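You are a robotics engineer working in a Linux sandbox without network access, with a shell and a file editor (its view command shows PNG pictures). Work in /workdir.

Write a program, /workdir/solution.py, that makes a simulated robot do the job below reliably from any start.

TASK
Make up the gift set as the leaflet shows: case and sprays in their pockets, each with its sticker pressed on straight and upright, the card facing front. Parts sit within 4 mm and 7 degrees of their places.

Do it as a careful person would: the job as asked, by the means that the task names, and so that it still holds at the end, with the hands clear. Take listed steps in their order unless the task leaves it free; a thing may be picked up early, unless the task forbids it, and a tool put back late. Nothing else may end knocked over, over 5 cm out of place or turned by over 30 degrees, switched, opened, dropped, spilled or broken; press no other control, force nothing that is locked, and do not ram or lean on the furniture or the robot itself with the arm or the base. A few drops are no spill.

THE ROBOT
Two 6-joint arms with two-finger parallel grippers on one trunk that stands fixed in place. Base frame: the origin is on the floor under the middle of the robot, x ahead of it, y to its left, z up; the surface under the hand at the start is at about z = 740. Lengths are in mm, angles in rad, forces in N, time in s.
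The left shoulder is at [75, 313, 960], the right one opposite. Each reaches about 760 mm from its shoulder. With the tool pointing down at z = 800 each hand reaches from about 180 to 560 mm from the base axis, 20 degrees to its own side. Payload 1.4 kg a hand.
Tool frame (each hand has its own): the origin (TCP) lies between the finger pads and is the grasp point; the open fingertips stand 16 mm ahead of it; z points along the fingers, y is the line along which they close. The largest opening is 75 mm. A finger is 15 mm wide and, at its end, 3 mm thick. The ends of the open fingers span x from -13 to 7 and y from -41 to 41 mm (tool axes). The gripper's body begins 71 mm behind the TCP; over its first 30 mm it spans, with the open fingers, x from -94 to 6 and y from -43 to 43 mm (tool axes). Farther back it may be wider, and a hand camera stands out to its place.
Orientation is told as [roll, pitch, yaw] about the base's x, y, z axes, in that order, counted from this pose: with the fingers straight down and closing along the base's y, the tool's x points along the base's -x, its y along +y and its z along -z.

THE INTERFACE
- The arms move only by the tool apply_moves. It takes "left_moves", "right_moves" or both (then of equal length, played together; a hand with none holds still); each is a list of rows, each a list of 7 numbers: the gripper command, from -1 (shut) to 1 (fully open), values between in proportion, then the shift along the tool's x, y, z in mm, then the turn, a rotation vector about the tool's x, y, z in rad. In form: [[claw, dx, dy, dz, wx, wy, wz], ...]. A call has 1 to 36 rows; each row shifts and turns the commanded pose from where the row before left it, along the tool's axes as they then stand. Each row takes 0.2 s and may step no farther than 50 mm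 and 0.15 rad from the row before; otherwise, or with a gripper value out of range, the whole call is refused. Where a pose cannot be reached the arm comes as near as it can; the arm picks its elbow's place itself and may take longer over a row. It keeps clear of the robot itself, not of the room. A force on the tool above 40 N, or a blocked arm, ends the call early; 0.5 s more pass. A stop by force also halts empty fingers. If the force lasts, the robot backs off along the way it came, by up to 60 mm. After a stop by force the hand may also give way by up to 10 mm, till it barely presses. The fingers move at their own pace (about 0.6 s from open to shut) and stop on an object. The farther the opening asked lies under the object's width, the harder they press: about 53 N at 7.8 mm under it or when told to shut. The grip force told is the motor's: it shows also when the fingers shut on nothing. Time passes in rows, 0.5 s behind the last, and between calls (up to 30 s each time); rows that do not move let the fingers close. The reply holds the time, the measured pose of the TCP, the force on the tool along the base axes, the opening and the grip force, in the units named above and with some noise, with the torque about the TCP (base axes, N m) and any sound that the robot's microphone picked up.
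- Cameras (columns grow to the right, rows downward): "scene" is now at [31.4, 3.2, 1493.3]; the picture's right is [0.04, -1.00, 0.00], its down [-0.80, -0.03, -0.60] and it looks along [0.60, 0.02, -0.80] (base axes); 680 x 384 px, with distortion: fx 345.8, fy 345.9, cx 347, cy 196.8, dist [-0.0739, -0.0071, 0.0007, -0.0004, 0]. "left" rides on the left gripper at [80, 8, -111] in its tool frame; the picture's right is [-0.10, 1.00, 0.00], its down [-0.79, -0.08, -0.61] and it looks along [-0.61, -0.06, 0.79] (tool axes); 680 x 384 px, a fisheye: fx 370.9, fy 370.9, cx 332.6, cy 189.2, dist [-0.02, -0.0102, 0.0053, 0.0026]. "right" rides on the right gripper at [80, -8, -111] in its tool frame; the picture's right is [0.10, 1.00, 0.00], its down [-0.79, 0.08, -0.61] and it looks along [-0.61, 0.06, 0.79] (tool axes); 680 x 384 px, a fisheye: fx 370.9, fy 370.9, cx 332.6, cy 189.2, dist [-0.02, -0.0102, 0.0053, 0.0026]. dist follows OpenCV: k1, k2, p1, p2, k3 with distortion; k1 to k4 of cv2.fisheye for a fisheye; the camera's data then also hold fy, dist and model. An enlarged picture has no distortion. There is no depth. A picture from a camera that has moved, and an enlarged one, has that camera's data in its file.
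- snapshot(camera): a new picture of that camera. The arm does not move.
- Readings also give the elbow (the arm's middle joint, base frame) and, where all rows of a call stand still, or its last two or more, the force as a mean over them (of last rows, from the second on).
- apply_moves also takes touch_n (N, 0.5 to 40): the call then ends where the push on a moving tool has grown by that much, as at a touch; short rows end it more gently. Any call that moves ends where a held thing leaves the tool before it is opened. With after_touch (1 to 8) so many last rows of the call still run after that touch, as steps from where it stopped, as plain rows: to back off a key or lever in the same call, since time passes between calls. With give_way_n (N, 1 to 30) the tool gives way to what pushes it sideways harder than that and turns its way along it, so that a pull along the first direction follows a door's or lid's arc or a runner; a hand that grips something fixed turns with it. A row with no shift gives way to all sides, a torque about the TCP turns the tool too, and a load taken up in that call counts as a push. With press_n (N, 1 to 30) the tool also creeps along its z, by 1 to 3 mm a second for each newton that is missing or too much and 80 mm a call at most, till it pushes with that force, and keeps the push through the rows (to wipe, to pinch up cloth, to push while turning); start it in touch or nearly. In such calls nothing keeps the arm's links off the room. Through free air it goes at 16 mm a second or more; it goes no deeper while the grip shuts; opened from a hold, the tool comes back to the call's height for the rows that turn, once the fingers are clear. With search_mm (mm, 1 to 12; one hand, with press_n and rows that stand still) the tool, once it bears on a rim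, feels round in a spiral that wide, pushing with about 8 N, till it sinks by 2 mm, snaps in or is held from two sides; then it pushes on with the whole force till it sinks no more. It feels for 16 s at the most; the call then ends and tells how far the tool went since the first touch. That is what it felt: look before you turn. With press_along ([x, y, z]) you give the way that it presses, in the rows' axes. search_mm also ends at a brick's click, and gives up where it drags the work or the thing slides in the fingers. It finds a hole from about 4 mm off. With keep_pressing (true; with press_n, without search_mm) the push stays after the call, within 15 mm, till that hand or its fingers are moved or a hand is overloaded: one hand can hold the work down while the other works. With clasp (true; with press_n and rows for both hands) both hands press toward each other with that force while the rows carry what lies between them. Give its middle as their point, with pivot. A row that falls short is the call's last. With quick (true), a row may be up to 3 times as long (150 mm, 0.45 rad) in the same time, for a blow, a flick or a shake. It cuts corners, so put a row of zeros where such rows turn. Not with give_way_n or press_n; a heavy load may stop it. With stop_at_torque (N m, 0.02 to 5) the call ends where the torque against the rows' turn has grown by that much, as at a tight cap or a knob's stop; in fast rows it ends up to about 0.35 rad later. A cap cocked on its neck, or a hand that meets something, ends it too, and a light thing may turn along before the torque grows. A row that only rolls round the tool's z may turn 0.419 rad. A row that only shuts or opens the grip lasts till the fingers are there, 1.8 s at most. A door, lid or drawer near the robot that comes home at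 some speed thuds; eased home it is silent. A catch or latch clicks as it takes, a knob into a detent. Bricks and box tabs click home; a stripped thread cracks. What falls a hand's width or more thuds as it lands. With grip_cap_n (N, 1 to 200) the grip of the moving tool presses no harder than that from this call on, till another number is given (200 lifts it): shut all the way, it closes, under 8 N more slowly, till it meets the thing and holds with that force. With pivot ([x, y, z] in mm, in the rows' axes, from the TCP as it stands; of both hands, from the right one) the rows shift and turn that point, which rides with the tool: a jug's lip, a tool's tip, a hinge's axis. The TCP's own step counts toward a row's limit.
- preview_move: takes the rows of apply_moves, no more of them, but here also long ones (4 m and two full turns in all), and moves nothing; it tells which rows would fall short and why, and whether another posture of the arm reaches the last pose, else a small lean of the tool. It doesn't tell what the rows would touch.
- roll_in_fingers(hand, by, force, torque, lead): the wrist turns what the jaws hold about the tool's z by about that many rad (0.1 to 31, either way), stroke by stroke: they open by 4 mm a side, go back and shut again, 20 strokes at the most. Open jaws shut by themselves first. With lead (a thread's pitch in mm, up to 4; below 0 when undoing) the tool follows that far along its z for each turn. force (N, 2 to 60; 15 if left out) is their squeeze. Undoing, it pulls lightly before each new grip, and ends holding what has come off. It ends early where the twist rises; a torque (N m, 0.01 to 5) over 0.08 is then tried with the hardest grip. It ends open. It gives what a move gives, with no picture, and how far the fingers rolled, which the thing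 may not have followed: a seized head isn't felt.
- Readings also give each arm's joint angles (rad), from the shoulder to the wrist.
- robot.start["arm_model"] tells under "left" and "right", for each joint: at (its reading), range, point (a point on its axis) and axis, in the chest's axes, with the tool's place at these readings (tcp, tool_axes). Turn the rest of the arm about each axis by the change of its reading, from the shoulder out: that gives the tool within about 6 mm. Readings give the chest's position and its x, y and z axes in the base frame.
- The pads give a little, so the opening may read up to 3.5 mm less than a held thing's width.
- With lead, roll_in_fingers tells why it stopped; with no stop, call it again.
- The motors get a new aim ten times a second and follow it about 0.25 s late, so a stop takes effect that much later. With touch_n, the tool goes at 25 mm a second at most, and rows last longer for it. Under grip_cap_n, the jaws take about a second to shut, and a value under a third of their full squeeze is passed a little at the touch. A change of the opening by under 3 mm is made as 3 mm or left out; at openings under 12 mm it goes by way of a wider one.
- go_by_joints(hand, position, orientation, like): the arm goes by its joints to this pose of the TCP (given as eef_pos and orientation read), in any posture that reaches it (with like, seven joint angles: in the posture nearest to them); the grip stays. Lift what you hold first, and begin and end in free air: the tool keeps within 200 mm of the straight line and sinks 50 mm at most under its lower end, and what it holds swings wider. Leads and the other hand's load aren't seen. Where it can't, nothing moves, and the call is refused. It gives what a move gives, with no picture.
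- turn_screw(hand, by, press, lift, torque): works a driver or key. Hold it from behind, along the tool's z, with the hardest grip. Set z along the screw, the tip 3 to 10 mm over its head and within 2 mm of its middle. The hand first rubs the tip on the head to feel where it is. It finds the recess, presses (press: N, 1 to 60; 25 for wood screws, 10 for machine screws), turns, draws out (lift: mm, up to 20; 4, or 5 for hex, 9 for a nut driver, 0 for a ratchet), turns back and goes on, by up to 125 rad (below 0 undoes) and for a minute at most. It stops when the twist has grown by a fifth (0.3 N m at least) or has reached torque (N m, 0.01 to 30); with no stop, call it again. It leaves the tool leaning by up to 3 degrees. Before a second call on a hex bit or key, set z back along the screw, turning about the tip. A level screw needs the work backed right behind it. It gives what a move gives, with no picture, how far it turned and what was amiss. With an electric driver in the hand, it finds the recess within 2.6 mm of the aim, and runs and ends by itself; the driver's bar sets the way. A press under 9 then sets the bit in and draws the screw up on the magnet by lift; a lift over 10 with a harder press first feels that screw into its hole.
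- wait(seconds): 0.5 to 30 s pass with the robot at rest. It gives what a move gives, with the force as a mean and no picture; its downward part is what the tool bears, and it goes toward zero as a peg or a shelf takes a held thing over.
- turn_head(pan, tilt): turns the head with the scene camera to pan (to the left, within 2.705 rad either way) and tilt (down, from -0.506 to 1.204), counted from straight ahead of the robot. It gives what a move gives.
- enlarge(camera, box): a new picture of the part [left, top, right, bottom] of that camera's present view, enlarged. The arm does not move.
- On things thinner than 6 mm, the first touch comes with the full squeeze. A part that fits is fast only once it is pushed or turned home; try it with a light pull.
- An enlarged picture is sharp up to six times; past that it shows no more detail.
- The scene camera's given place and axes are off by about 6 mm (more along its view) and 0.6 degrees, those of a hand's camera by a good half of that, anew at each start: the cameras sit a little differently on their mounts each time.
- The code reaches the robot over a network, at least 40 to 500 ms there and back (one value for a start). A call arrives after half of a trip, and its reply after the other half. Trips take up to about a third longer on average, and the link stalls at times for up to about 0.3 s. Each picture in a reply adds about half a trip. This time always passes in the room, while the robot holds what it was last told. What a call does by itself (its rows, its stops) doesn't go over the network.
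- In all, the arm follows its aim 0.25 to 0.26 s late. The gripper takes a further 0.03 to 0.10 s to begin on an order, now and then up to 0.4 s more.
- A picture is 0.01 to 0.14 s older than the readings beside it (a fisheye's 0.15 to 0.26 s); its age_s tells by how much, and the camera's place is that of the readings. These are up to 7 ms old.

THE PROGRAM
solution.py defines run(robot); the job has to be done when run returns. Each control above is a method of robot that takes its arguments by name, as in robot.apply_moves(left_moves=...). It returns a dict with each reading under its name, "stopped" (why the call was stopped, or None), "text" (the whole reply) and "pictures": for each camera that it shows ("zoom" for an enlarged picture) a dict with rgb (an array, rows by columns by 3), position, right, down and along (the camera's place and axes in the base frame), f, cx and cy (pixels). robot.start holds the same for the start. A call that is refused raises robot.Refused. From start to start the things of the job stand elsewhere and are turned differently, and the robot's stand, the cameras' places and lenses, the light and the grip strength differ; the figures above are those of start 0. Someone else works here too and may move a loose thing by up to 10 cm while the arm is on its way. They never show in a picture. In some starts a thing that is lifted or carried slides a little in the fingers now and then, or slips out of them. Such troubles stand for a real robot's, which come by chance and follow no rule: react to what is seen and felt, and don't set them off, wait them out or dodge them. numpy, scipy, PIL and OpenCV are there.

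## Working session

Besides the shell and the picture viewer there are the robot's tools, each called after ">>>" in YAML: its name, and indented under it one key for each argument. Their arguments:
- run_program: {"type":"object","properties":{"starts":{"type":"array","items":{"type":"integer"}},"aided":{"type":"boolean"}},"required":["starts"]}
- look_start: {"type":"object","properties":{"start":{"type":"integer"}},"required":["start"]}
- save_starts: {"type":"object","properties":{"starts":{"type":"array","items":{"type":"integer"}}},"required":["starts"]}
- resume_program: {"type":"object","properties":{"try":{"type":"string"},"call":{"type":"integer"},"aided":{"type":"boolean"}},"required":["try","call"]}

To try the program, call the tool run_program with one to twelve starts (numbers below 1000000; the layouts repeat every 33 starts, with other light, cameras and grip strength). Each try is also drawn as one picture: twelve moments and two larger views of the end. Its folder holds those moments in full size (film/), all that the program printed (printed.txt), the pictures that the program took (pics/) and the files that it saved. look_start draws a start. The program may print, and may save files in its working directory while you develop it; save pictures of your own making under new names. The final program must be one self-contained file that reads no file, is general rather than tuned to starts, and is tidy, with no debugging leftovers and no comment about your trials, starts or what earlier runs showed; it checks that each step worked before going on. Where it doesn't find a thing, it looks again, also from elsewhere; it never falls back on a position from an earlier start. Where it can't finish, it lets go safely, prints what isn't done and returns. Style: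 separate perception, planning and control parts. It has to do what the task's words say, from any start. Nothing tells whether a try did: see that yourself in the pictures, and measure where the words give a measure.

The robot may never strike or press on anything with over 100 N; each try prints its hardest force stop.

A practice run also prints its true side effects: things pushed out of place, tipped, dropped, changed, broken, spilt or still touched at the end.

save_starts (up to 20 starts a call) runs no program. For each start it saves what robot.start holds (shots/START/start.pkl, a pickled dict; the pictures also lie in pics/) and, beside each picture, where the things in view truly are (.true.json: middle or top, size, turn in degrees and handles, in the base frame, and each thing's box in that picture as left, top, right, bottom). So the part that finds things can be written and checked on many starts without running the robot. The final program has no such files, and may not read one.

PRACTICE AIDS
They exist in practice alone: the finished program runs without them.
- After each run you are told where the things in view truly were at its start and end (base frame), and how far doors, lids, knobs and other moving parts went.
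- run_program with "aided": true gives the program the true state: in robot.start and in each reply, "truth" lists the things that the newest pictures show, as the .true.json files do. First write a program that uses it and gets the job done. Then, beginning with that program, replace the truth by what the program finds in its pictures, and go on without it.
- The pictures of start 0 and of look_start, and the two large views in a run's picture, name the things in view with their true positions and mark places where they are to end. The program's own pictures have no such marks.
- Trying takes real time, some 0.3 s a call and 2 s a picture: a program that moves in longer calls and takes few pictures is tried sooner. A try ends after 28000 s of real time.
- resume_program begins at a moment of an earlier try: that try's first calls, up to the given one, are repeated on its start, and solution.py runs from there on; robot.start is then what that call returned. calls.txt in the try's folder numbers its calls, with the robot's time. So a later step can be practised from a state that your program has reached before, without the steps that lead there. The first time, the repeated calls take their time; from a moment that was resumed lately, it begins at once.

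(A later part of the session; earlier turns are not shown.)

```bash
cd /workdir && cat src/35_things.py src/45_scene.py
```

```text
# ---------------------------------------------------------------------------
# Perception: how the things look (colours are balanced on the box's white top)
# ---------------------------------------------------------------------------

def redness(colours):
    return np.log((colours[..., 0] + 10) / (colours[..., 1] + 10))


def blueness(colours):
    return np.log((colours[..., 2] + 10) / (colours[..., 1] + 10))


def coolness(colours):
    return blueness(colours) - redness(colours)


def brightness(colours):
    return np.log(colours.mean(-1) + 10)


def yellow(colours):
    return ramp(-blueness(colours), 0.4, 0.6) * ramp(redness(colours), 0.4, 0.33) * ramp(redness(colours), -0.05, 0.05)


def pink(colours):
    return ramp(redness(colours), 0.06, 0.36) * ramp(blueness(colours), -0.08, 0.0)


def blue(colours):
    return ramp(coolness(colours), 0.2, 0.5) * ramp(redness(colours), -0.06, -0.12)


def green(colours):
    return ramp(-redness(colours), 0.15, 0.35) * ramp(-blueness(colours), 0.0, 0.1)


def orange(colours):
    """In bright light the camera cuts off its red, so that it looks yellow."""
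    reddish = np.maximum(ramp(redness(colours), 0.25, 0.37), 0.7 * ramp(colours[..., 0], 195, 215))
    return reddish * ramp(-blueness(colours), 0.3, 0.5)


def navy(colours):
    return ramp(blueness(colours), 0.11, 0.2) * ramp(redness(colours), -0.1, -0.05) * ramp(redness(colours), 0.2, 0.1)


def edge_of(colour, step=0.3):
    """A test for edges with more of a colour inside than outside."""
    return lambda inside, outside: ramp(colour(inside) - colour(outside), step / 4, step)


def box_rim(inside, outside):
    return (ramp(inside[..., 2] / (outside[..., 2] + 5), 1.25, 1.6) * ramp(coolness(inside), -0.5, -0.35)
            * (0.55 + 0.45 * ramp(coolness(inside) - coolness(outside), 0.05, 0.2)))


def box_slot(inside, outside):
    return 0.5 * ramp(outside[..., 2] / (inside[..., 2] + 5), 1.0, 1.15) * ramp(coolness(inside), -0.45, -0.3)


def clear_plastic(inside, outside):
    """It is lighter than the mat, and cooler in colour than the box and the table's wood."""
    lighter = ramp(brightness(inside) - brightness(outside), 0.02, 0.15)
    cooler = coolness(inside) - coolness(outside)
    on_white = 0.8 * ramp(cooler, 0.005, 0.045) * ramp(coolness(inside), 0.0, 0.03)
    on_wood = ramp(cooler, 0.04, 0.08) * ramp(coolness(outside), -0.1, -0.16)
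    return np.maximum.reduce([lighter, on_white, on_wood])


def tinted_plastic(colour):
    tint = edge_of(colour, 0.12)
    return lambda inside, outside: np.maximum(tint(inside, outside), 0.7 * clear_plastic(inside, outside))


def darker_than_white(inside, outside):
    return ramp(brightness(outside) - brightness(inside), 0.1, 0.4) * ramp(blueness(inside), -0.05, 0.05)


def darker_inside(inside, outside):
    return ramp(outside.sum(-1) / (inside.sum(-1) + 10), 1.15, 1.5)


def slab(length, width, radius, layers):
    """Corners of a rounded body; each layer is a height and how far it is drawn in."""
    return np.vstack([at_height(rounded_rectangle(length - 2 * inset, width - 2 * inset, radius - inset), z)
                      for z, inset in layers])


def along_x(points):
    return points[:, [2, 0, 1]]


def rod(diameter, begin, end):
    return along_x(slab(diameter, diameter, diameter / 2, [(begin, 0), (end, 0)]))


def spray_pieces(colour):
    """A spray's clear bottle, its coloured collar and its cap."""
    body = np.vstack([slab(33.8, 33.8, 8.6, [(-50.2, 1.3), (-49.8, 0.4), (-49, 0), (8.1, 0)]),
                      slab(22.8, 22.8, 11.4, [(15.9, 0)])])
    cap = slab(21, 21, 10.5, [(28.8, 0), (49.7, 0), (51, 1.3)])
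    return [Piece(along_x(body), clear_plastic, True), Piece(rod(24.1, 15, 28.8), edge_of(colour), True),
            Piece(along_x(cap), tinted_plastic(colour), True)]


def sticker_pieces(length, width, test):
    """The printed field inside a sticker's white border."""
    return [Piece(at_height(rounded_rectangle(length - 2.4, width - 2.4, 3), 0), test)]


BOX_PIECES = [Piece(at_height(rounded_rectangle(154, 232), 0), box_rim),
              Piece(at_height(rounded_rectangle(4, 163) + [62.5, 0], -1), box_slot)]
CASE_PIECES = [Piece(slab(112.2, 56, 8.2, [(-11.7, 2.2), (-9.5, 0), (10.4, 0), (11.7, 1.2)]), edge_of(yellow))]
CARD_PIECES = [Piece(cuboid((-0.5, -CARD_WIDTH / 2, 0), (0.5, CARD_WIDTH / 2, CARD_HEIGHT)), edge_of(yellow))]

Part = namedtuple("Part", "name colour pieces size balance pocket depth extras")
Part.__doc__ = """A part with its size, the x of its centre of weight, the y and depth of its pocket
and the corners of what sticks out of it. Its frame has the origin in its middle and x along it."""

Sticker = namedtuple("Sticker", "name colour pieces size part middle")
Sticker.__doc__ = """A sticker, the part it goes on and the x of its middle there."""

KEY_RING = [((14, -33, -3), (38, -10, 3))]
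RING_MIDDLE, RING_RADIUS = np.array([26.0, -22.5, 0.0]), 9.5
CASE = Part("yellow case", yellow, CASE_PIECES, (112.0, 56.0, 22.0), 0.0, 0.0, 9.0, [])
BLUE_SPRAY = Part("blue spray", blue, spray_pieces(blue), (102.0, 34.0, 34.0), -15.0, -82.0, 12.0, KEY_RING)
PINK_SPRAY = Part("pink spray", pink, spray_pieces(pink), (102.0, 34.0, 34.0), -15.0, 82.0, 12.0, KEY_RING)
PARTS = [CASE, BLUE_SPRAY, PINK_SPRAY]
STICKERS = [Sticker("green sticker", green, sticker_pieces(46, 24, edge_of(green)), (46.0, 24.0), PINK_SPRAY, -21.0),
            Sticker("navy sticker", navy, sticker_pieces(72, 42, darker_than_white), (72.0, 42.0), CASE, 0.0),
            Sticker("orange sticker", orange, sticker_pieces(46, 24, edge_of(orange)), (46.0, 24.0), BLUE_SPRAY, -21.0)]


def part_blocks(part):
    """The room that a part takes, as pairs of opposite corners."""
    half = np.array(part.size) / 2
    return [(-half, half), *part.extras]
# ---------------------------------------------------------------------------
# Perception: finding the things
# ---------------------------------------------------------------------------

WORK_LOW, WORK_HIGH = np.array([240.0, -560.0]), np.array([710.0, 620.0])
WORK_AREA = cuboid((330, -480, MAT_Z), (690, 520, MAT_Z))
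MAP_STEP = 2.0


def best_match(view, feature, z, inner, outer, yaws):
    """Seen from above at height z: where a feature stands out most in a rectangle against
    a frame around it. Returns that pose and by how much it stands out."""
    grid = lattice(*(np.arange(low, high, MAP_STEP) for low, high in zip(WORK_LOW, WORK_HIGH)), [z])[:, :, 0]
    pixels = view.project(grid)
    seen = view.shows(pixels)
    values = feature(view.colours(pixels))
    values = np.where(seen, values, np.median(values[seen]) if seen.any() else 0).astype(np.float32)
    span = np.arange(-int(norm(outer) / 2 / MAP_STEP), int(norm(outer) / 2 / MAP_STEP) + 1) * MAP_STEP
    offsets = lattice(span, span, [0])[:, :, 0, :2]
    best = (np.eye(4), -np.inf)
    for yaw in rad(yaws):
        local = 2 * np.abs(offsets @ rotation(Z * yaw)[:2, :2])
        inside = np.all(local <= inner, -1)
        frame = np.all(local <= outer, -1) & np.any(local > (np.array(inner) + outer) / 2, -1)
        scores = cv2.filter2D(values, -1, (inside / inside.sum() - frame / frame.sum()).astype(np.float32))
        place = np.unravel_index(np.argmax(scores), scores.shape)
        if scores[place] > best[1]:
            best = (flat_pose(grid[place], yaw), float(scores[place]))
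    return best


class Scene:
    """Where the things are, as last seen."""

    def __init__(self, head):
        self.head = head
        self.box = None
        self.card = None
        self.places = {}

    def pocket(self, part):
        """The pose of a part that sits in its pocket."""
        return self.box @ make_pose([POCKET_X, part.pocket, part.size[2] / 2 - part.depth])

    def slot(self):
        """The pose of the card in its slot."""
        return self.box @ make_pose([SLOT_X, 0, -SLOT_DEPTH])

    def is_seated(self, part):
        """Whether a part was in its pocket, the right way round, when it was last seen."""
        if part.name not in self.places:
            return False
        twist = difference(self.places[part.name], self.pocket(part))
        return bool(np.all(np.abs(twist) < [3.0, 2.5, 3.0, rad(7), rad(3), rad(3)]))

    def covers(self, middle, size, point, margin=0.0):
        """Whether a rectangle, given in the box's frame, lies under a point."""
        return bool(np.all(np.abs(transform(inverse(self.box), point)[:2] - middle) < np.array(size) / 2 + margin))

    def ground(self, point):
        """The height of what lies under a point."""
        if self.covers((0, 0), BOX_SIZE, point):
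            return BOX_Z
        return MAT_Z if self.covers(MAT_MIDDLE, MAT_SIZE, point) else TABLE_Z

    def box_outline(self):
        return transform(self.box, BOX_PIECES[0].corners)

    def outline(self, part, pose=None):
        """The corners of the block around a part, where it lies or at another pose."""
        return transform(self.places[part.name] if pose is None else pose, cuboid(*part_blocks(part)[0]))

    def find_box(self):
        """Finds the box with the head's camera, and sets that camera right by it."""
        wide = self.head.look(WORK_AREA, 0)
        guess, contrast = best_match(wide, lambda colours: np.log(colours[..., 2] + 10), BOX_Z,
                                     (150, 228), (210, 290), np.arange(-40, 41, 5))
        view = self.head.look(transform(guess, BOX_PIECES[0].corners), 25)
        self.hide_card(view)
        fit = fit_outline([view], BOX_PIECES, guess, freedom_of((8, 8, 8), (0.7, 0.7, 3)))
        if contrast < 0.25 or not trusted(fit, 0.7):
            return False
        seated = [part for part in PARTS if self.is_seated(part)]
        before, self.box = self.box, flat_pose([*fit.pose[:2, 3], BOX_Z], yaw_of(fit.pose))
        for part in seated:
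            self.places[part.name] = self.box @ inverse(before) @ self.places[part.name]
        view.pose = self.head.pose = self.box @ inverse(fit.pose) @ self.head.pose
        self.head.balance(view, self.box)
        return True

    def align_head(self):
        """Sets the head's camera right by the box, which is taken to be where it was."""
        view = self.head.look(self.box_outline(), 25)
        self.hide_card(view)
        for part in PARTS:
            if part.name in self.places:
                view.hide(self.outline(part))
        fit = fit_outline([view], BOX_PIECES, self.box, freedom_of((2, 2, 0.3), (0.05, 0.05, 0.7)))
        if trusted(fit, 0.7):
            self.head.pose = self.box @ inverse(fit.pose) @ self.head.pose
        return trusted(fit, 0.7)

    def sight_box(self, camera, view, *in_the_way):
        """Sets a hand's calibration right by the box in one of its pictures."""
        hidden = list(view.hidden)
        for body in [*in_the_way, *(self.outline(part) for part in PARTS if part.name in self.places)]:
            view.hide(body)
        found = camera.fit_landmark(view, BOX_PIECES, self.box)
        if found:
            camera.balance(view, self.box)
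        view.hidden = hidden
        return found

    def hide_card(self, view):
        if self.card is not None:
            view.hide(transform(self.card, cuboid((-10, -CARD_WIDTH / 2, 0), (10, CARD_WIDTH / 2, CARD_HEIGHT))))

    def over_box(self, pose):
        return self.covers((0, 0), BOX_SIZE, pose[:3, 3], 25)

    def hide_nearer(self, view, point):
        """Marks the parts that lie between the camera and a point as being in the way."""
        for part in PARTS:
            if part.name in self.places:
                if norm(self.places[part.name][:2, 3] - view.eye[:2]) < norm(point[:2] - view.eye[:2]) - 25:
                    view.hide(self.outline(part))

    def fit_part(self, part, views, pose, shift=5.0, turn=5.0):
        """Fits a lying part. On the box it may lie at any height and askew."""
        if self.over_box(pose):
            return fit_outline(views, part.pieces, pose, freedom_of((shift, shift, 4), (2, 4, turn)), floor=BOX_Z + 1)
        return fit_outline(views, part.pieces, pose, freedom_of((shift, shift, 2), (1, 1.5, turn)))

    def confirm_seated(self, part):
        """Looks with the head's camera whether a part sits in its pocket, and where exactly."""
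        pocket = self.pocket(part)
        view = self.head.look(self.outline(part, pocket), 20)
        fit = fit_outline([view], part.pieces, pocket, freedom_of((2, 1.5, 0.3), (0.5, 0.3, 1.5)), floor=BOX_Z + 1)
        return self.accept(part, fit) and self.is_seated(part)

    def refit_seated(self, part, view):
        """Follows a part as it shifts in its pocket."""
        freedom = freedom_of((1, 1.5, 0), (0, 0, 1))
        self.accept(part, fit_outline([view], part.pieces, self.places[part.name], freedom, floor=BOX_Z + 1))

    def orient_case(self, view):
        """Tells the case's ends apart in a view of its right side. The dark seam under its lid is
        broken by the latch in the middle of that side, and by two hinges on the other."""
        def seam(places):
            wall = lattice(places, [-CASE.size[1] / 2], np.arange(-1, 9, 0.25))[:, 0]
            shades = brightness(view.colours(view.project(transform(self.places[CASE.name], wall))))
            return np.median((np.minimum(shades[:, :-12], shades[:, 12:]) - shades[:, 6:-6]).max(1))

        if seam([-4, -2, 0, 2, 4]) > 0.12 + 1.5 * seam([-32, -28, -24, 24, 28, 32]):
            self.places[CASE.name] = self.places[CASE.name] @ flat_pose([0, 0, 0], np.pi)

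    def orient_spray(self, part, view):
        """Tells whether a spray has rolled over: then a view of its right side lacks the wire of its key ring."""
        angles = rad(np.arange(160, 381, 10))
        circles = np.multiply.outer(RING_RADIUS + np.array([-2.5, 0, 2.5]), np.column_stack(
            [np.cos(angles), np.sin(angles), np.zeros(len(angles))]))

        def wire_share(middle):
            inner, wire, outer = np.log(view.colours(view.project(transform(place, middle + circles))) + 10)
            return np.mean(ramp(np.sum((wire - inner) * (wire - outer), 1), 0.01, 0.05))

        place, steps = self.places[part.name], np.arange(-3.75, 4, 0.75)
        if max(map(wire_share, RING_MIDDLE + lattice(steps, steps, [0]).reshape(-1, 3))) < 0.45:
            self.places[part.name] = place @ rolled(-90)

    def guess_part(self, part, view):
        """Poses to try for a part, from its colour in a picture."""
        lift, z = part.size[2] / 2, MAT_Z
        for _ in range(2):
            if part is CASE:
                pose, contrast = best_match(view, yellow, z + lift, (108, 52), (140, 84), np.arange(-90, 90, 10))
            else:
                pose, contrast = best_match(view, part.colour, z + lift, (16, 16), (56, 56), [0])
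            z = self.ground(pose[:3, 3])
        if contrast < 0.3:
            return []
        if part is CASE:
            return [pose]
        return [flat_pose(pose[:3, 3], yaw) @ make_pose([-23, 0, 0]) for yaw in rad(np.arange(0, 360, 24))]

    def search_part(self, part, camera, area=WORK_AREA):
        """Searches an area for a part. Returns whether it was found."""
        self.places.pop(part.name, None)
        wide = camera.look(area, 0)
        guesses = self.guess_part(part, wide)
        if not guesses:
            return False
        view = camera.look(np.vstack([self.outline(part, guess) for guess in guesses]), 15)
        fit = max((self.fit_part(part, [view], guess, 5.0, 10.0) for guess in guesses), key=attrgetter("support"))
        return self.accept(part, self.fit_part(part, [view], self.levelled(part, fit.pose), 3.0, 3.0))

    def levelled(self, part, pose):
        """The pose of a part that lies flat at this place, unless it is on the box."""
        if self.over_box(pose):
            return pose
        middle = transform(pose, [part.balance, 0, 0])
        return flat_pose([*pose[:2, 3], self.ground(middle) + part.size[2] / 2], yaw_of(pose))

    def accept(self, thing, fit):
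        """Notes a thing's fitted pose if it can be trusted. Returns whether it can."""
        if trusted(fit):
            self.places[thing.name] = fit.pose
        return trusted(fit)

    def search_sticker(self, sticker, camera, area=WORK_AREA):
        """Searches an area for a sticker on the peel block. Returns whether it was found."""
        inner = np.array(sticker.size) - 4
        guess, contrast = best_match(camera.look(area, 0), sticker.colour, LINER_Z, inner, inner + 24, [-15, 0, 15])
        if contrast < 0.2:
            return False
        view = camera.look(transform(guess, sticker.pieces[0].corners), 25)
        fit = fit_outline([view], sticker.pieces, guess, freedom_of((4, 4, 0.3), (0.2, 0.2, 8)), 1.0)
        return self.accept(sticker, fit)

    def sticker_place(self, sticker):
        """The pose of a sticker that is on its part."""
        part = self.places[sticker.part.name]
        return upright(part) @ make_pose([sticker.middle, 0, sticker.part.size[2] / 2])

    def fit_laid_sticker(self, sticker, views):
        """By how much a sticker on its part is off its place, or None if it is not seen there."""
        place = self.sticker_place(sticker)
        for spread in (1.0, 3.0):
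            freedom = freedom_of((3 * spread, 3 * spread, 0.5), (0.5, 1, 4 * spread))
            fit = fit_outline(views, sticker.pieces, place, freedom, 1.0)
            if trusted(fit, 0.5):
                return difference(fit.pose, place) * [1, 1, 0, 0, 0, 1]
        return None

    def fit_standing_card(self, view, pose, freedom):
        view.hide(transform(upright(pose), cuboid((-14, -95, -4), (14, 95, 20))))
        return fit_outline([view], CARD_PIECES, pose, freedom)

    def search_card(self, camera, area=WORK_AREA):
        """Searches an area for the card in its stand. Returns whether it was found."""
        wide = camera.look(area + [0, 0, 50], 0)
        for part in PARTS:
            if part.name in self.places:
                wide.hide(self.outline(part))
        border_z = BAR_FLOOR_Z + CARD_HEIGHT - 6
        guess, contrast = best_match(wide, yellow, border_z, (8, 150), (36, 190), np.arange(-20, 21, 4))
        if contrast < 0.2:
            return False
        guess[2, 3] = BAR_FLOOR_Z
        view = camera.look(transform(guess, CARD_PIECES[0].corners), 20)
        fit = self.fit_standing_card(view, guess, freedom_of((6, 6, 0.3), (0.2, 3, 2)))
        if trusted(fit):
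            self.card = fit.pose
        return trusted(fit)

    def refit_card(self, view, pose):
        """The standing card's pose as a hand's camera sees it."""
        fit = self.fit_standing_card(view, pose, freedom_of((4, 4, 3), (1, 1.5, 1.5)))
        return fit.pose if trusted(fit) else pose

    def card_foot(self, view):
        """How far behind the slot of its stand the card bears on the bar: where its yellow border begins,
        or at the bar's back edge if its top is bare. 0 if the card's border is down in the slot."""
        steps = np.arange(-8, 26, 0.25)
        top = lattice(steps, np.arange(-55, 56, 5), [BAR_TOP_Z - BAR_FLOOR_Z])[:, :, 0]
        colours = view.colours(view.project(transform(upright(self.card), top)))
        border = yellow(colours) > 0.5
        shown = border.sum(0) >= 12
        if shown.mean() > 0.6:
            return min(float(np.median(steps[border.argmax(0)][shown])), BAR_BACK)
        wood, behind = np.median(coolness(colours[steps < -4])), coolness(colours[np.abs(steps - 6) < 2])
        return BAR_BACK if np.mean(np.abs(behind - wood) < 0.13) > 0.8 else 0.0

    def card_lean(self, views):
        """By how many degrees the card leans away from the robot in its slot, or None if it is not seen in there."""
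        fit = fit_outline(views, CARD_PIECES, self.slot(), freedom_of((1, 1, 4), (1.5, 3, 0.5)), floor=BOX_Z + 1)
        off = difference(fit.pose, self.slot())
        if trusted(fit, 0.7) and off[2] < 3.5 and np.all(np.abs(off) < [4, 4, 6, *rad([3, 7, 3])]):
            return float(np.degrees(off[4]))
        return None
```

```bash
cd /workdir && cat src/20_models.py src/25_kinematics.py src/40_cameras.py src/68_arm.py
```

```text
# ---------------------------------------------------------------------------
# What is known beforehand: the shapes of the gripper and of the things (mm)
# ---------------------------------------------------------------------------

FULL_OPENING = 75.0
TIP = 16.0
# Cross sections of a finger in the tool frame: z, x from, x to, thickness.
FINGER = [(16.0, -4.7, 5.0, 1.4), (11.8, -10.3, 7.8, 1.6), (-14.8, -29.1, 7.9, 6.3),
          (-50.3, -63.8, 8.6, 20.5), (-72.0, -94.0, 8.6, 23.0)]

# The heights of the table, the mat on it, the top of the box and the stickers on their peel block.
TABLE_Z = 740.0
MAT_Z = 748.0
BOX_Z = 772.0
LINER_Z = 814.3

# The frame of the box: origin in the middle of its top, x to the back, y to the left.
BOX_SIZE = (158.0, 236.0)
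POCKET_X = -12.0
SLOT_X = 63.0
SLOT_DEPTH, SLOT_PLAY = 19.0, 1.4
# The lean in its slot (degrees) at which the middle of the card comes to be 4 mm off its place.
CARD_LEAN = 4.2
MAT_MIDDLE, MAT_SIZE = (45.0, 0.0), (290.0, 780.0)

# The frame of the card: origin in the middle of its lower edge, x through it, z up.
CARD_WIDTH, CARD_HEIGHT, CARD_THICKNESS = 160.0, 122.0, 1.5
CARD_TOP = np.array([[0, -CARD_WIDTH / 2, CARD_HEIGHT], [0, CARD_WIDTH / 2, CARD_HEIGHT]])

# The card's stand is a bar: the heights of its slot's floor and of its top, and its width behind the slot.
BAR_FLOOR_Z, BAR_TOP_Z, BAR_BACK = 750.0, 766.0, 10.0


def finger_sections(gap, side):
    """The corners of a finger's cross sections in the tool frame, from its tip back."""
    return [np.array([[x, side * (gap / 2 + y), z] for x in (back, front) for y in (0, thickness)])
            for z, back, front, thickness in FINGER]


def gripper_bodies(gap):
    """The gripper as convex bodies in the tool frame."""
    bodies = [cuboid((-94, -41, -90), (9, 41, -66))]
    for side in (-1, 1):
        sections = finger_sections(gap, side)
        bodies += [np.vstack(sections[:3]), np.vstack(sections[2:])]
    return bodies


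def hand_bodies(gap):
    """The gripper with the wrist behind it and the camera on its stick."""
    return gripper_bodies(gap) + [cuboid((-65, -38, -215), (30, 38, -90)), cuboid((30, -18, -135), (102, 18, -98))]
# ---------------------------------------------------------------------------
# What is known beforehand: the arms' kinematics, and what their readings miss
# ---------------------------------------------------------------------------

class Chain:
    """The kinematics of one arm."""

    USED = [0, 1, 3, 4, 5, 6]
    POSTURES = [[0.0, 0.7, 1.7, 0.7, 1.57, 0.0], [0.4, 1.0, 1.5, 0.0, 1.57, 1.5], [0.4, 1.0, 1.5, 0.0, 1.57, -1.5]]
    LEAST_ELBOW = 0.35

    def __init__(self, model, chest):
        self.home = np.array(model["at"])[self.USED]
        self.low, self.high = np.array(model["range"])[self.USED].T
        self.low[2] = max(self.low[2], self.LEAST_ELBOW)
        self.points = np.array(model["point"])[self.USED] + chest
        self.axes = np.array([unit(axis) for axis in np.array(model["axis"])[self.USED]])
        axes = Rotation.from_matrix(np.array(model["tool_axes"]).T).as_matrix()
        self.tool = make_pose(np.array(model["tcp"]) + chest, axes)

    def frames(self, joints):
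        """The tool's pose, and a point and the direction of each joint's axis."""
        turned, shift = np.eye(3), np.zeros(3)
        points, axes = np.empty((6, 3)), np.empty((6, 3))
        for i, angle in enumerate(joints - self.home):
            points[i], axes[i] = turned @ self.points[i] + shift, turned @ self.axes[i]
            turned = turned @ rotation(self.axes[i] * angle)
            shift = points[i] - turned @ self.points[i]
        return make_pose(shift, turned) @ self.tool, points, axes

    def pose(self, joints):
        return self.frames(joints)[0]

    def jacobian(self, joints, point=None):
        pose, points, axes = self.frames(joints)
        return np.vstack([np.cross(axes, (pose[:3, 3] if point is None else point) - points).T, axes.T])

    def follow(self, pose, joints, rounds=40):
        """The joint angles for a pose, found from nearby ones, and the miss in mm."""
        weights = np.array([1, 1, 1, 200, 200, 200.0])
        for _ in range(rounds):
            now, points, axes = self.frames(joints)
            turn = cv2.Rodrigues(pose[:3, :3] @ now[:3, :3].T)[0].ravel()
            miss = np.concatenate([pose[:3, 3] - now[:3, 3], turn]) * weights
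            if norm(miss) < 0.03:
                break
            jacobian = np.vstack([np.cross(axes, now[:3, 3] - points).T, axes.T]) * weights[:, None]
            step = np.linalg.solve(jacobian.T @ jacobian + 25 * np.eye(6), jacobian.T @ miss)
            joints = np.clip(joints + step * min(1, 0.4 / np.abs(step).max()), self.low, self.high)
        return joints, norm(miss)

    def solve(self, pose):
        """The joint angles for a pose, or None if it is out of reach."""
        for posture in self.POSTURES:
            joints, miss = self.follow(pose, np.array(posture), 25)
            if miss < 0.5:
                return joints
        return None

    def leeway(self, joints):
        """How far the joint that is nearest to a stop is from it."""
        return min((joints - self.low).min(), (self.high - joints).min())

    def loads(self, joints):
        """The torque of the arm's own weight on each joint, less its usual value (N m)."""
        pose, points, axes = self.frames(joints)
        places = np.vstack([points[2:], transform(pose, [-35, 0, -85])])
        masses = np.array([1.3, 0.65, 0.4, 0.4, 0.7])
        torques = [axes[i] @ np.cross(masses[max(i - 1, 0):] @ (places[max(i - 1, 0):] - points[i]), -Z)
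                   for i in range(6)]
        return np.array(torques) * 0.00981 - [0, 9.0, 5.8, 0.8, 0, 0]


class Calibration:
    """A Kalman filter for how the true arm differs from its readings: by an offset, a play
    and a sag in each joint, a rest that changes as the joint moves, and a shift of the whole."""

    PLAY, REST, SHIFT = slice(6, 12), slice(18, 24), slice(24, 27)
    USUAL_PLAY = np.array([3.6, 1.0, 1.0, 1.3, 2.3, 2.3]) * 1e-3
    USUAL_SAG = np.array([0.0, 0.7, 0.7, 7.0, 7.0, 0.0]) * 1e-3
    OFFSET_SPREAD = np.array([13.0, 13.0, 13.0, 38.0, 38.0, 38.0]) * 1e-3
    PLAY_SPREAD = np.array([0.5, 0.4, 0.4, 0.6, 0.5, 0.8]) * 1e-3
    SAG_SPREAD = np.array([0.1, 0.7, 1.5, 4.0, 8.0, 0.1]) * 1e-3
    REST_SPREAD = np.array([2.5, 2.0, 2.5, 4.0, 4.0, 4.0]) * 1e-3
    SHIFT_SPREAD = np.array([13.0, 7.0, 1.0])

    def __init__(self, chain):
        self.chain = chain
        self.state = np.concatenate([np.zeros(6), self.USUAL_PLAY, self.USUAL_SAG, np.zeros(9)])
        spread = np.concatenate([self.OFFSET_SPREAD, self.PLAY_SPREAD, self.SAG_SPREAD,
                                 self.REST_SPREAD, self.SHIFT_SPREAD])
        self.covariance = np.diag(spread ** 2)
        self.flank = np.zeros(6)

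    def moved(self, change):
        """Takes in a move of the joints, which takes up their play and renews the rest."""
        self.flank = np.clip(self.flank + change / np.maximum(self.state[self.PLAY], 1e-3), -1, 1)
        kept = np.ones(27)
        kept[self.REST] = np.exp(-np.maximum(np.abs(change) - 0.001, 0) / 0.4)
        self.state *= kept
        self.covariance *= np.outer(kept, kept)
        self.covariance[self.REST, self.REST] += np.diag((1 - kept[self.REST] ** 2) * self.REST_SPREAD ** 2)

    def effects(self, joints, flank):
        """The matrix that turns the state into joint errors."""
        return np.hstack([np.eye(6), -np.diag(flank), np.diag(self.chain.loads(joints)), np.eye(6), np.zeros((6, 3))])

    def true_joints(self, joints):
        return joints + self.effects(joints, self.flank) @ self.state

    def pose(self, joints):
        """The tool's true pose at these readings."""
        return shifted(self.chain.pose(self.true_joints(joints)), self.state[self.SHIFT])

    def reach(self, pose):
        """The readings at which the tool has about this pose, or None if it is out of reach."""
        goal = self.chain.solve(shifted(pose, -self.state[self.SHIFT]))
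        return None if goal is None else goal - self.effects(goal, np.zeros(6)) @ self.state

    def joints_for(self, pose, joints):
        """The readings at which the tool truly has the pose, coming from the given ones."""
        now = self.true_joints(joints)
        pose = shifted(pose, -self.state[self.SHIFT])
        goal, miss = self.chain.follow(pose, now)
        if miss > 3:
            goal = self.chain.solve(pose)
        if goal is None:
            raise Trouble("a pose is out of reach")
        flank = np.where(np.abs(goal - now) > 0.0015, np.sign(goal - now), self.flank)
        return goal - self.effects(goal, flank) @ self.state

    def sensitivity(self, joints, point):
        """How the state moves the hand, as a twist about the point."""
        point = point - self.state[self.SHIFT]
        matrix = self.chain.jacobian(self.true_joints(joints), point) @ self.effects(joints, self.flank)
        matrix[:3, self.SHIFT] = np.eye(3)
        return matrix

    def doubt(self, joints, point):
        """The covariance of the hand's pose, as a twist about the point."""
        matrix = self.sensitivity(joints, point)
        return matrix @ self.covariance @ matrix.T + np.diag([0.2] * 3 + [0.002] * 3) ** 2

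    def correct(self, joints, point, twist, covariance):
        """Takes in a fit that began from `doubt` and found the hand off by this twist."""
        doubt = self.doubt(joints, point)
        gain = self.covariance @ self.sensitivity(joints, point).T @ np.linalg.inv(doubt)
        self.state += gain @ twist
        self.covariance -= gain @ (doubt - covariance) @ gain.T
# ---------------------------------------------------------------------------
# Perception: the cameras
# ---------------------------------------------------------------------------

def picture_pose(picture):
    axes = np.column_stack([picture["right"], picture["down"], picture["along"]])
    return make_pose(picture["position"], Rotation.from_matrix(axes).as_matrix())


class Lens:
    """Tells which part of a camera's picture to enlarge."""

    def __init__(self, picture):
        self.size = np.array(np.shape(picture["rgb"])[1::-1])
        self.focal = np.array([picture["f"], picture.get("fy", picture["f"])])
        self.centre = np.array([picture["cx"], picture["cy"]])
        self.bend = picture.get("dist", [0, 0])[:2]
        self.fisheye = picture.get("model") == "fisheye"

    def pixels(self, slopes):
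        """Where rays with these slopes meet the distorted picture."""
        slope = norm(slopes, axis=-1, keepdims=True) + 1e-9
        radius = np.arctan(slope) if self.fisheye else np.minimum(slope, 1.4)
        radius = radius * (1 + self.bend[0] * radius ** 2 + self.bend[1] * radius ** 4)
        return slopes / slope * radius * self.focal + self.centre

    def window(self, camera, points, margin):
        """A box whose enlargement shows the points with a margin (mm) around them."""
        local = transform(inverse(camera), points)
        depth = np.maximum(local[:, 2:], 30.0)
        low = np.clip(((local[:, :2] - margin) / depth).min(0), -1.15, 1.0)
        high = np.clip(((local[:, :2] + margin) / depth).max(0), low + 0.12, 1.15)
        if self.fisheye:
            middle, half = (low + high) / 2, (high - low).max() / 2
            middle[1] = np.clip(middle[1], -0.45, 0.45)
            half = np.array([half, min(half, 0.52 - abs(middle[1]))])
            low, high = middle - half, middle + half
        low, high = self.pixels(np.array([low, high]))
        low = np.clip(low, 0, self.size - 20)
        return [int(value) for value in (*low, *np.clip(high, low + 12, self.size))]


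class Camera:
    """What all cameras share: a colour balance, taken from the white top of the box."""

    WHITE_SPOTS = np.array([[x, y, 0] for x in range(-64, 56, 4) for y in (-107, -47, 47, 107)], float)
    gains = None

    def balance(self, view, box):
        pixels = view.project(transform(box, self.WHITE_SPOTS))
        if self.gains is None and view.shows(pixels).sum() > 20:
            white = np.median(view.colours(pixels[view.shows(pixels)]), 0)
            self.gains = white.mean() / white


class HandCamera(Camera):
    """The camera on a hand. Its pictures are placed by the hand's calibrated pose."""

    def __init__(self, robot, arm):
        self.robot, self.arm = robot, arm
        picture = robot.start["pictures"][arm.side]
        self.lens = Lens(picture)
        self.given_mount = self.mount = inverse(arm.read_pose) @ picture_pose(picture)

    @property
    def pose(self):
        return self.arm.pose @ self.mount

    def look(self, points, margin=15.0):
        """A picture of these points, taken with the arm at rest."""
        for _ in range(3):
            before = self.arm.read_pose[:3, 3]
            box = self.lens.window(self.pose, points, margin)
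            picture = self.robot.enlarge(camera=self.arm.side, box=box)["pictures"]["zoom"]
            self.arm.note_pose(picture_pose(picture) @ inverse(self.given_mount))
            if norm(self.arm.read_pose[:3, 3] - before) < 1.0:
                break
        view = View(picture, self.pose, self.gains)
        for body in gripper_bodies(self.arm.gap):
            view.hide(transform(self.arm.pose, body))
        return view

    def find_mount(self):
        """Finds how the camera sits on the hand, from the outline of the open fingers."""
        fingers = [finger_sections(self.arm.gap, side) for side in (-1, 1)]
        view = self.look(transform(self.arm.pose, np.vstack([finger[0] for finger in fingers])), 35.0)
        view.pose, view.hidden = self.mount, []
        view.hide(cuboid((-90, -90, -35), (12, 90, -35)))
        pieces = [Piece(np.vstack(sections), darker_inside, True)
                  for finger in fingers for sections in (finger[:3], finger[2:4])]
        freedom = [np.concatenate([axis * 4.0, [0, 0, 0]]) for axis in (X, Y, Z)]
        freedom += [turn_about(axis * 0.004, view.eye, np.zeros(3)) for axis in (X, Y, Z)]
        fit = fit_outline([view], pieces, np.eye(4), freedom, 1.0)
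        if fit.support > 0.5:
            self.mount = inverse(fit.pose) @ self.mount
        return fit.support > 0.5

    def fit_landmark(self, view, pieces, pose, floor=-np.inf):
        """Corrects the arm's calibration by a thing whose pose is known. Returns whether it could."""
        arm, origin = self.arm, pose[:3, 3]
        freedom = np.linalg.cholesky(arm.calibration.doubt(arm.joints, origin)).T * 1.3
        fit = fit_outline([view], pieces, pose, freedom, floor=floor)
        if fit.support < 0.6 or fit.seen < 0.2:
            return False
        arm.calibration.correct(arm.joints, origin, -difference(fit.pose, pose), fit.covariance)
        view.pose = self.pose
        return True


class HeadCamera(Camera):
    """The camera on the head."""

    def __init__(self, robot):
        self.robot = robot
        self.lens = Lens(robot.start["pictures"]["scene"])
        self.pose = picture_pose(robot.start["pictures"]["scene"])

    def turn(self, pan, tilt):
        self.robot.turn_head(pan=pan, tilt=tilt)
        self.robot.wait(seconds=0.5)
        self.pose = picture_pose(self.robot.snapshot(camera="scene")["pictures"]["scene"])

    def look(self, points, margin=15.0):
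        """A picture of these points."""
        reply = self.robot.enlarge(camera="scene", box=self.lens.window(self.pose, points, margin))
        return View(reply["pictures"]["zoom"], self.pose, self.gains)
# ---------------------------------------------------------------------------
# Control: moving an arm
# ---------------------------------------------------------------------------

class Arm:
    """Moves one arm to true poses, allowing for the friction in its joints."""

    # For each joint: how far its aim has to lead it (rad), how far it hangs off its aim (rad), and N m per rad.
    FRICTION = np.array([6.0, 15.5, 10.0, 9.0, 9.0, 8.0]) * 1e-3
    DROOP = np.array([0.0, -1.5, -1.5, 0.0, 0.0, 0.0]) * 1e-3
    STIFFNESS = np.array([85.0, 85.0, 85.0, 10.0, 10.0, 10.0])

    def __init__(self, robot, side):
        self.robot, self.side = robot, side
        self.sign = 1 if side == "left" else -1
        self.chain = Chain(robot.start["arm_model"][side], np.array(robot.start["chest position"]))
        self.calibration = Calibration(self.chain)
        self.partner = self.read_pose = self.joints = self.gap = None
        self.note(robot.start)
        self.command, self.claw = self.read_pose, 1.0

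    @property
    def pose(self):
        return self.calibration.pose(self.joints)

    def note(self, reply):
        """Takes the readings out of a reply."""
        axes = Rotation.from_euler("xyz", reply[self.side + "_orientation"]).as_matrix() @ TOOL_DOWN
        angles = np.array(reply[self.side + "_joint angles"])[Chain.USED]
        self.note_pose(make_pose(reply[self.side + "_eef_pos"], axes), angles)
        self.gap = reply[self.side + "_finger_gap"]

    def note_pose(self, pose, near=None):
        """Takes in a reading of the tool's pose, which is finer than those of the joints."""
        joints = self.chain.follow(pose, self.joints if near is None else near, 4)[0]
        if self.joints is not None:
            self.calibration.moved(joints - self.joints)
        self.read_pose, self.joints = pose, joints

    def go_by_joints(self, joints):
        """Goes to these joint angles by the robot's own means, after which its command is known exactly."""
        pose = self.chain.pose(joints)
        position = pose[:3, 3].round(1)
        angles = Rotation.from_matrix(pose[:3, :3] @ TOOL_DOWN).as_euler("xyz").round(3)
        try:
            self.note(self.robot.go_by_joints(hand=self.side, position=position.tolist(), orientation=angles.tolist(),
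                                              like=np.insert(joints, 2, 0).round(3).tolist()))
        except self.robot.Refused:
            return
        self.command = make_pose(position, Rotation.from_euler("xyz", angles).as_matrix() @ TOOL_DOWN)

    def take_hold(self):
        """Sets the command anew, to where the arm is."""
        self.go_by_joints(self.joints)

    def rows_to(self, pose):
        """Rows that take the command to a pose, rounded as the robot rounds them."""
        begin, rows = self.command, []
        twist = difference(pose, begin)
        count = 1 + int(max(norm(twist[:3]) / 45, norm(twist[3:]) / 0.14))
        for done in range(1, count + 1):
            step = inverse(self.command) @ displaced(begin, twist * done / count)
            shift, turn = step[:3, 3].round(1), rotation_vector(step[:3, :3]).round(3)
            rows.append([self.claw, *shift.tolist(), *turn.tolist()])
            self.command = self.command @ make_pose(shift, rotation(turn))
        return rows

    def send(self, commands, **options):
        """Plays commanded poses, one a row. A stop makes the robot drop the commands of both arms."""
        rows = [row for pose in commands for row in self.rows_to(pose)]
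        for first in range(0, len(rows), 36):
            reply = self.robot.apply_moves(**{self.side + "_moves": rows[first:first + 36]}, **options)
            self.note(reply)
            if reply["stopped"] or "out of reach" in reply["text"]:
                self.partner.note(reply)
                for arm in (self, self.partner):
                    arm.command = arm.read_pose
                    arm.take_hold()
                raise Trouble(f"the {self.side} arm was stopped: {reply['stopped'] or 'it cannot go there'}")

    def play(self, path, extra=0.0):
        """Follows joint angles, each joint's aim leading it by what its friction takes."""
        way, commands = np.zeros(6), []
        for before, joints, more in zip([self.joints, *path], path, np.broadcast_to(extra, np.shape(path))):
            way = np.clip(way + (joints - before) / 0.002, -1, 1)
            aim = joints + way * self.FRICTION + self.DROOP + more
            commands.append(self.chain.pose(np.clip(aim, self.chain.low, self.chain.high)))
        self.send(commands)

    def paces(self, start, goal, speed):
        """The shares of the way to a goal, row by row, with a gentle start and end; speed in mm a row."""
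        twist = difference(self.chain.pose(goal), self.chain.pose(start))
        length = max(norm(twist[:3]), 120 * norm(twist[3:]), 100 * np.abs(goal - start).max())
        count = 1 + int(1.2 * length / speed)
        shares = np.arange(1, count + 1) / count
        return 0.5 * shares + 0.25 * (1 - np.cos(np.pi * shares))

    def swing(self, pose, speed=25.0):
        """Goes to a pose by the joints, through free air."""
        goal = self.calibration.joints_for(pose, self.joints)
        self.play([self.joints + (goal - self.joints) * share for share in self.paces(self.joints, goal, speed)])

    def straight_path(self, stops, speed):
        """Joint angles, row by row, along straight lines through some poses."""
        path = [self.joints]
        for stop in stops:
            start, begin = path[-1], self.chain.pose(path[-1])
            goal = self.calibration.joints_for(stop, start)
            twist = difference(self.chain.pose(goal), begin)
            path += [self.chain.follow(displaced(begin, twist * share), start + (goal - start) * share, 6)[0]
                     for share in self.paces(start, goal, speed)]
        return path[1:]

    def move(self, pose, speed=12.0, extra=0.0, by_way_of=()):
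        """Goes to a pose in straight lines. Returns by how much each joint fell short."""
        path = self.straight_path([*by_way_of, pose], speed)
        self.play(path, extra)
        return path[-1] - self.joints

    def lead_for(self, force, joints, point):
        """How far the aim of each joint has to lead it for the hand to exert a force at a point."""
        return self.chain.jacobian(joints, point)[:3].T @ force / 1000 / self.STIFFNESS

    def push(self, pose, force, by_way_of=()):
        """Goes to a pose at which the fingertips touch something, and exerts a force (N) on it."""
        path = self.straight_path([*by_way_of, pose], 6.0)
        lead = self.lead_for(force, path[-1], transform(self.chain.pose(path[-1]), Z * TIP))
        shares = [0.0] * len(path) + [0.1, 0.25, 0.5, 0.75, 1.0, 1.0]
        self.play(path + path[-1:] * 6, np.outer(shares, lead))

    def miss(self, pose, tolerance, degrees=1.0):
        """The distance from a pose as a share of the tolerance (mm along x, y, z, and an angle)."""
        twist = difference(pose, self.pose)
        return max(norm(twist[:3] / tolerance), norm(twist[3:]) / rad(degrees), abs(twist[5]) / rad(0.6 * degrees))

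    def settle(self, pose, tolerance, tries=8):
        """Corrects the pose till it is within the tolerance, or the tries are used up."""
        extra = np.zeros(6)
        for _ in range(tries):
            if self.miss(pose, tolerance) <= 1:
                break
            extra = np.clip(extra + 0.3 * self.move(pose, 5.0, extra), -0.015, 0.015)

    def grip(self, opening, force=200.0):
        """Sets the fingers' opening in mm, and the most they may press."""
        self.claw = float(np.clip(2 * opening / FULL_OPENING - 1, -1, 1))
        self.send([self.command] * 3, grip_cap_n=force)
```

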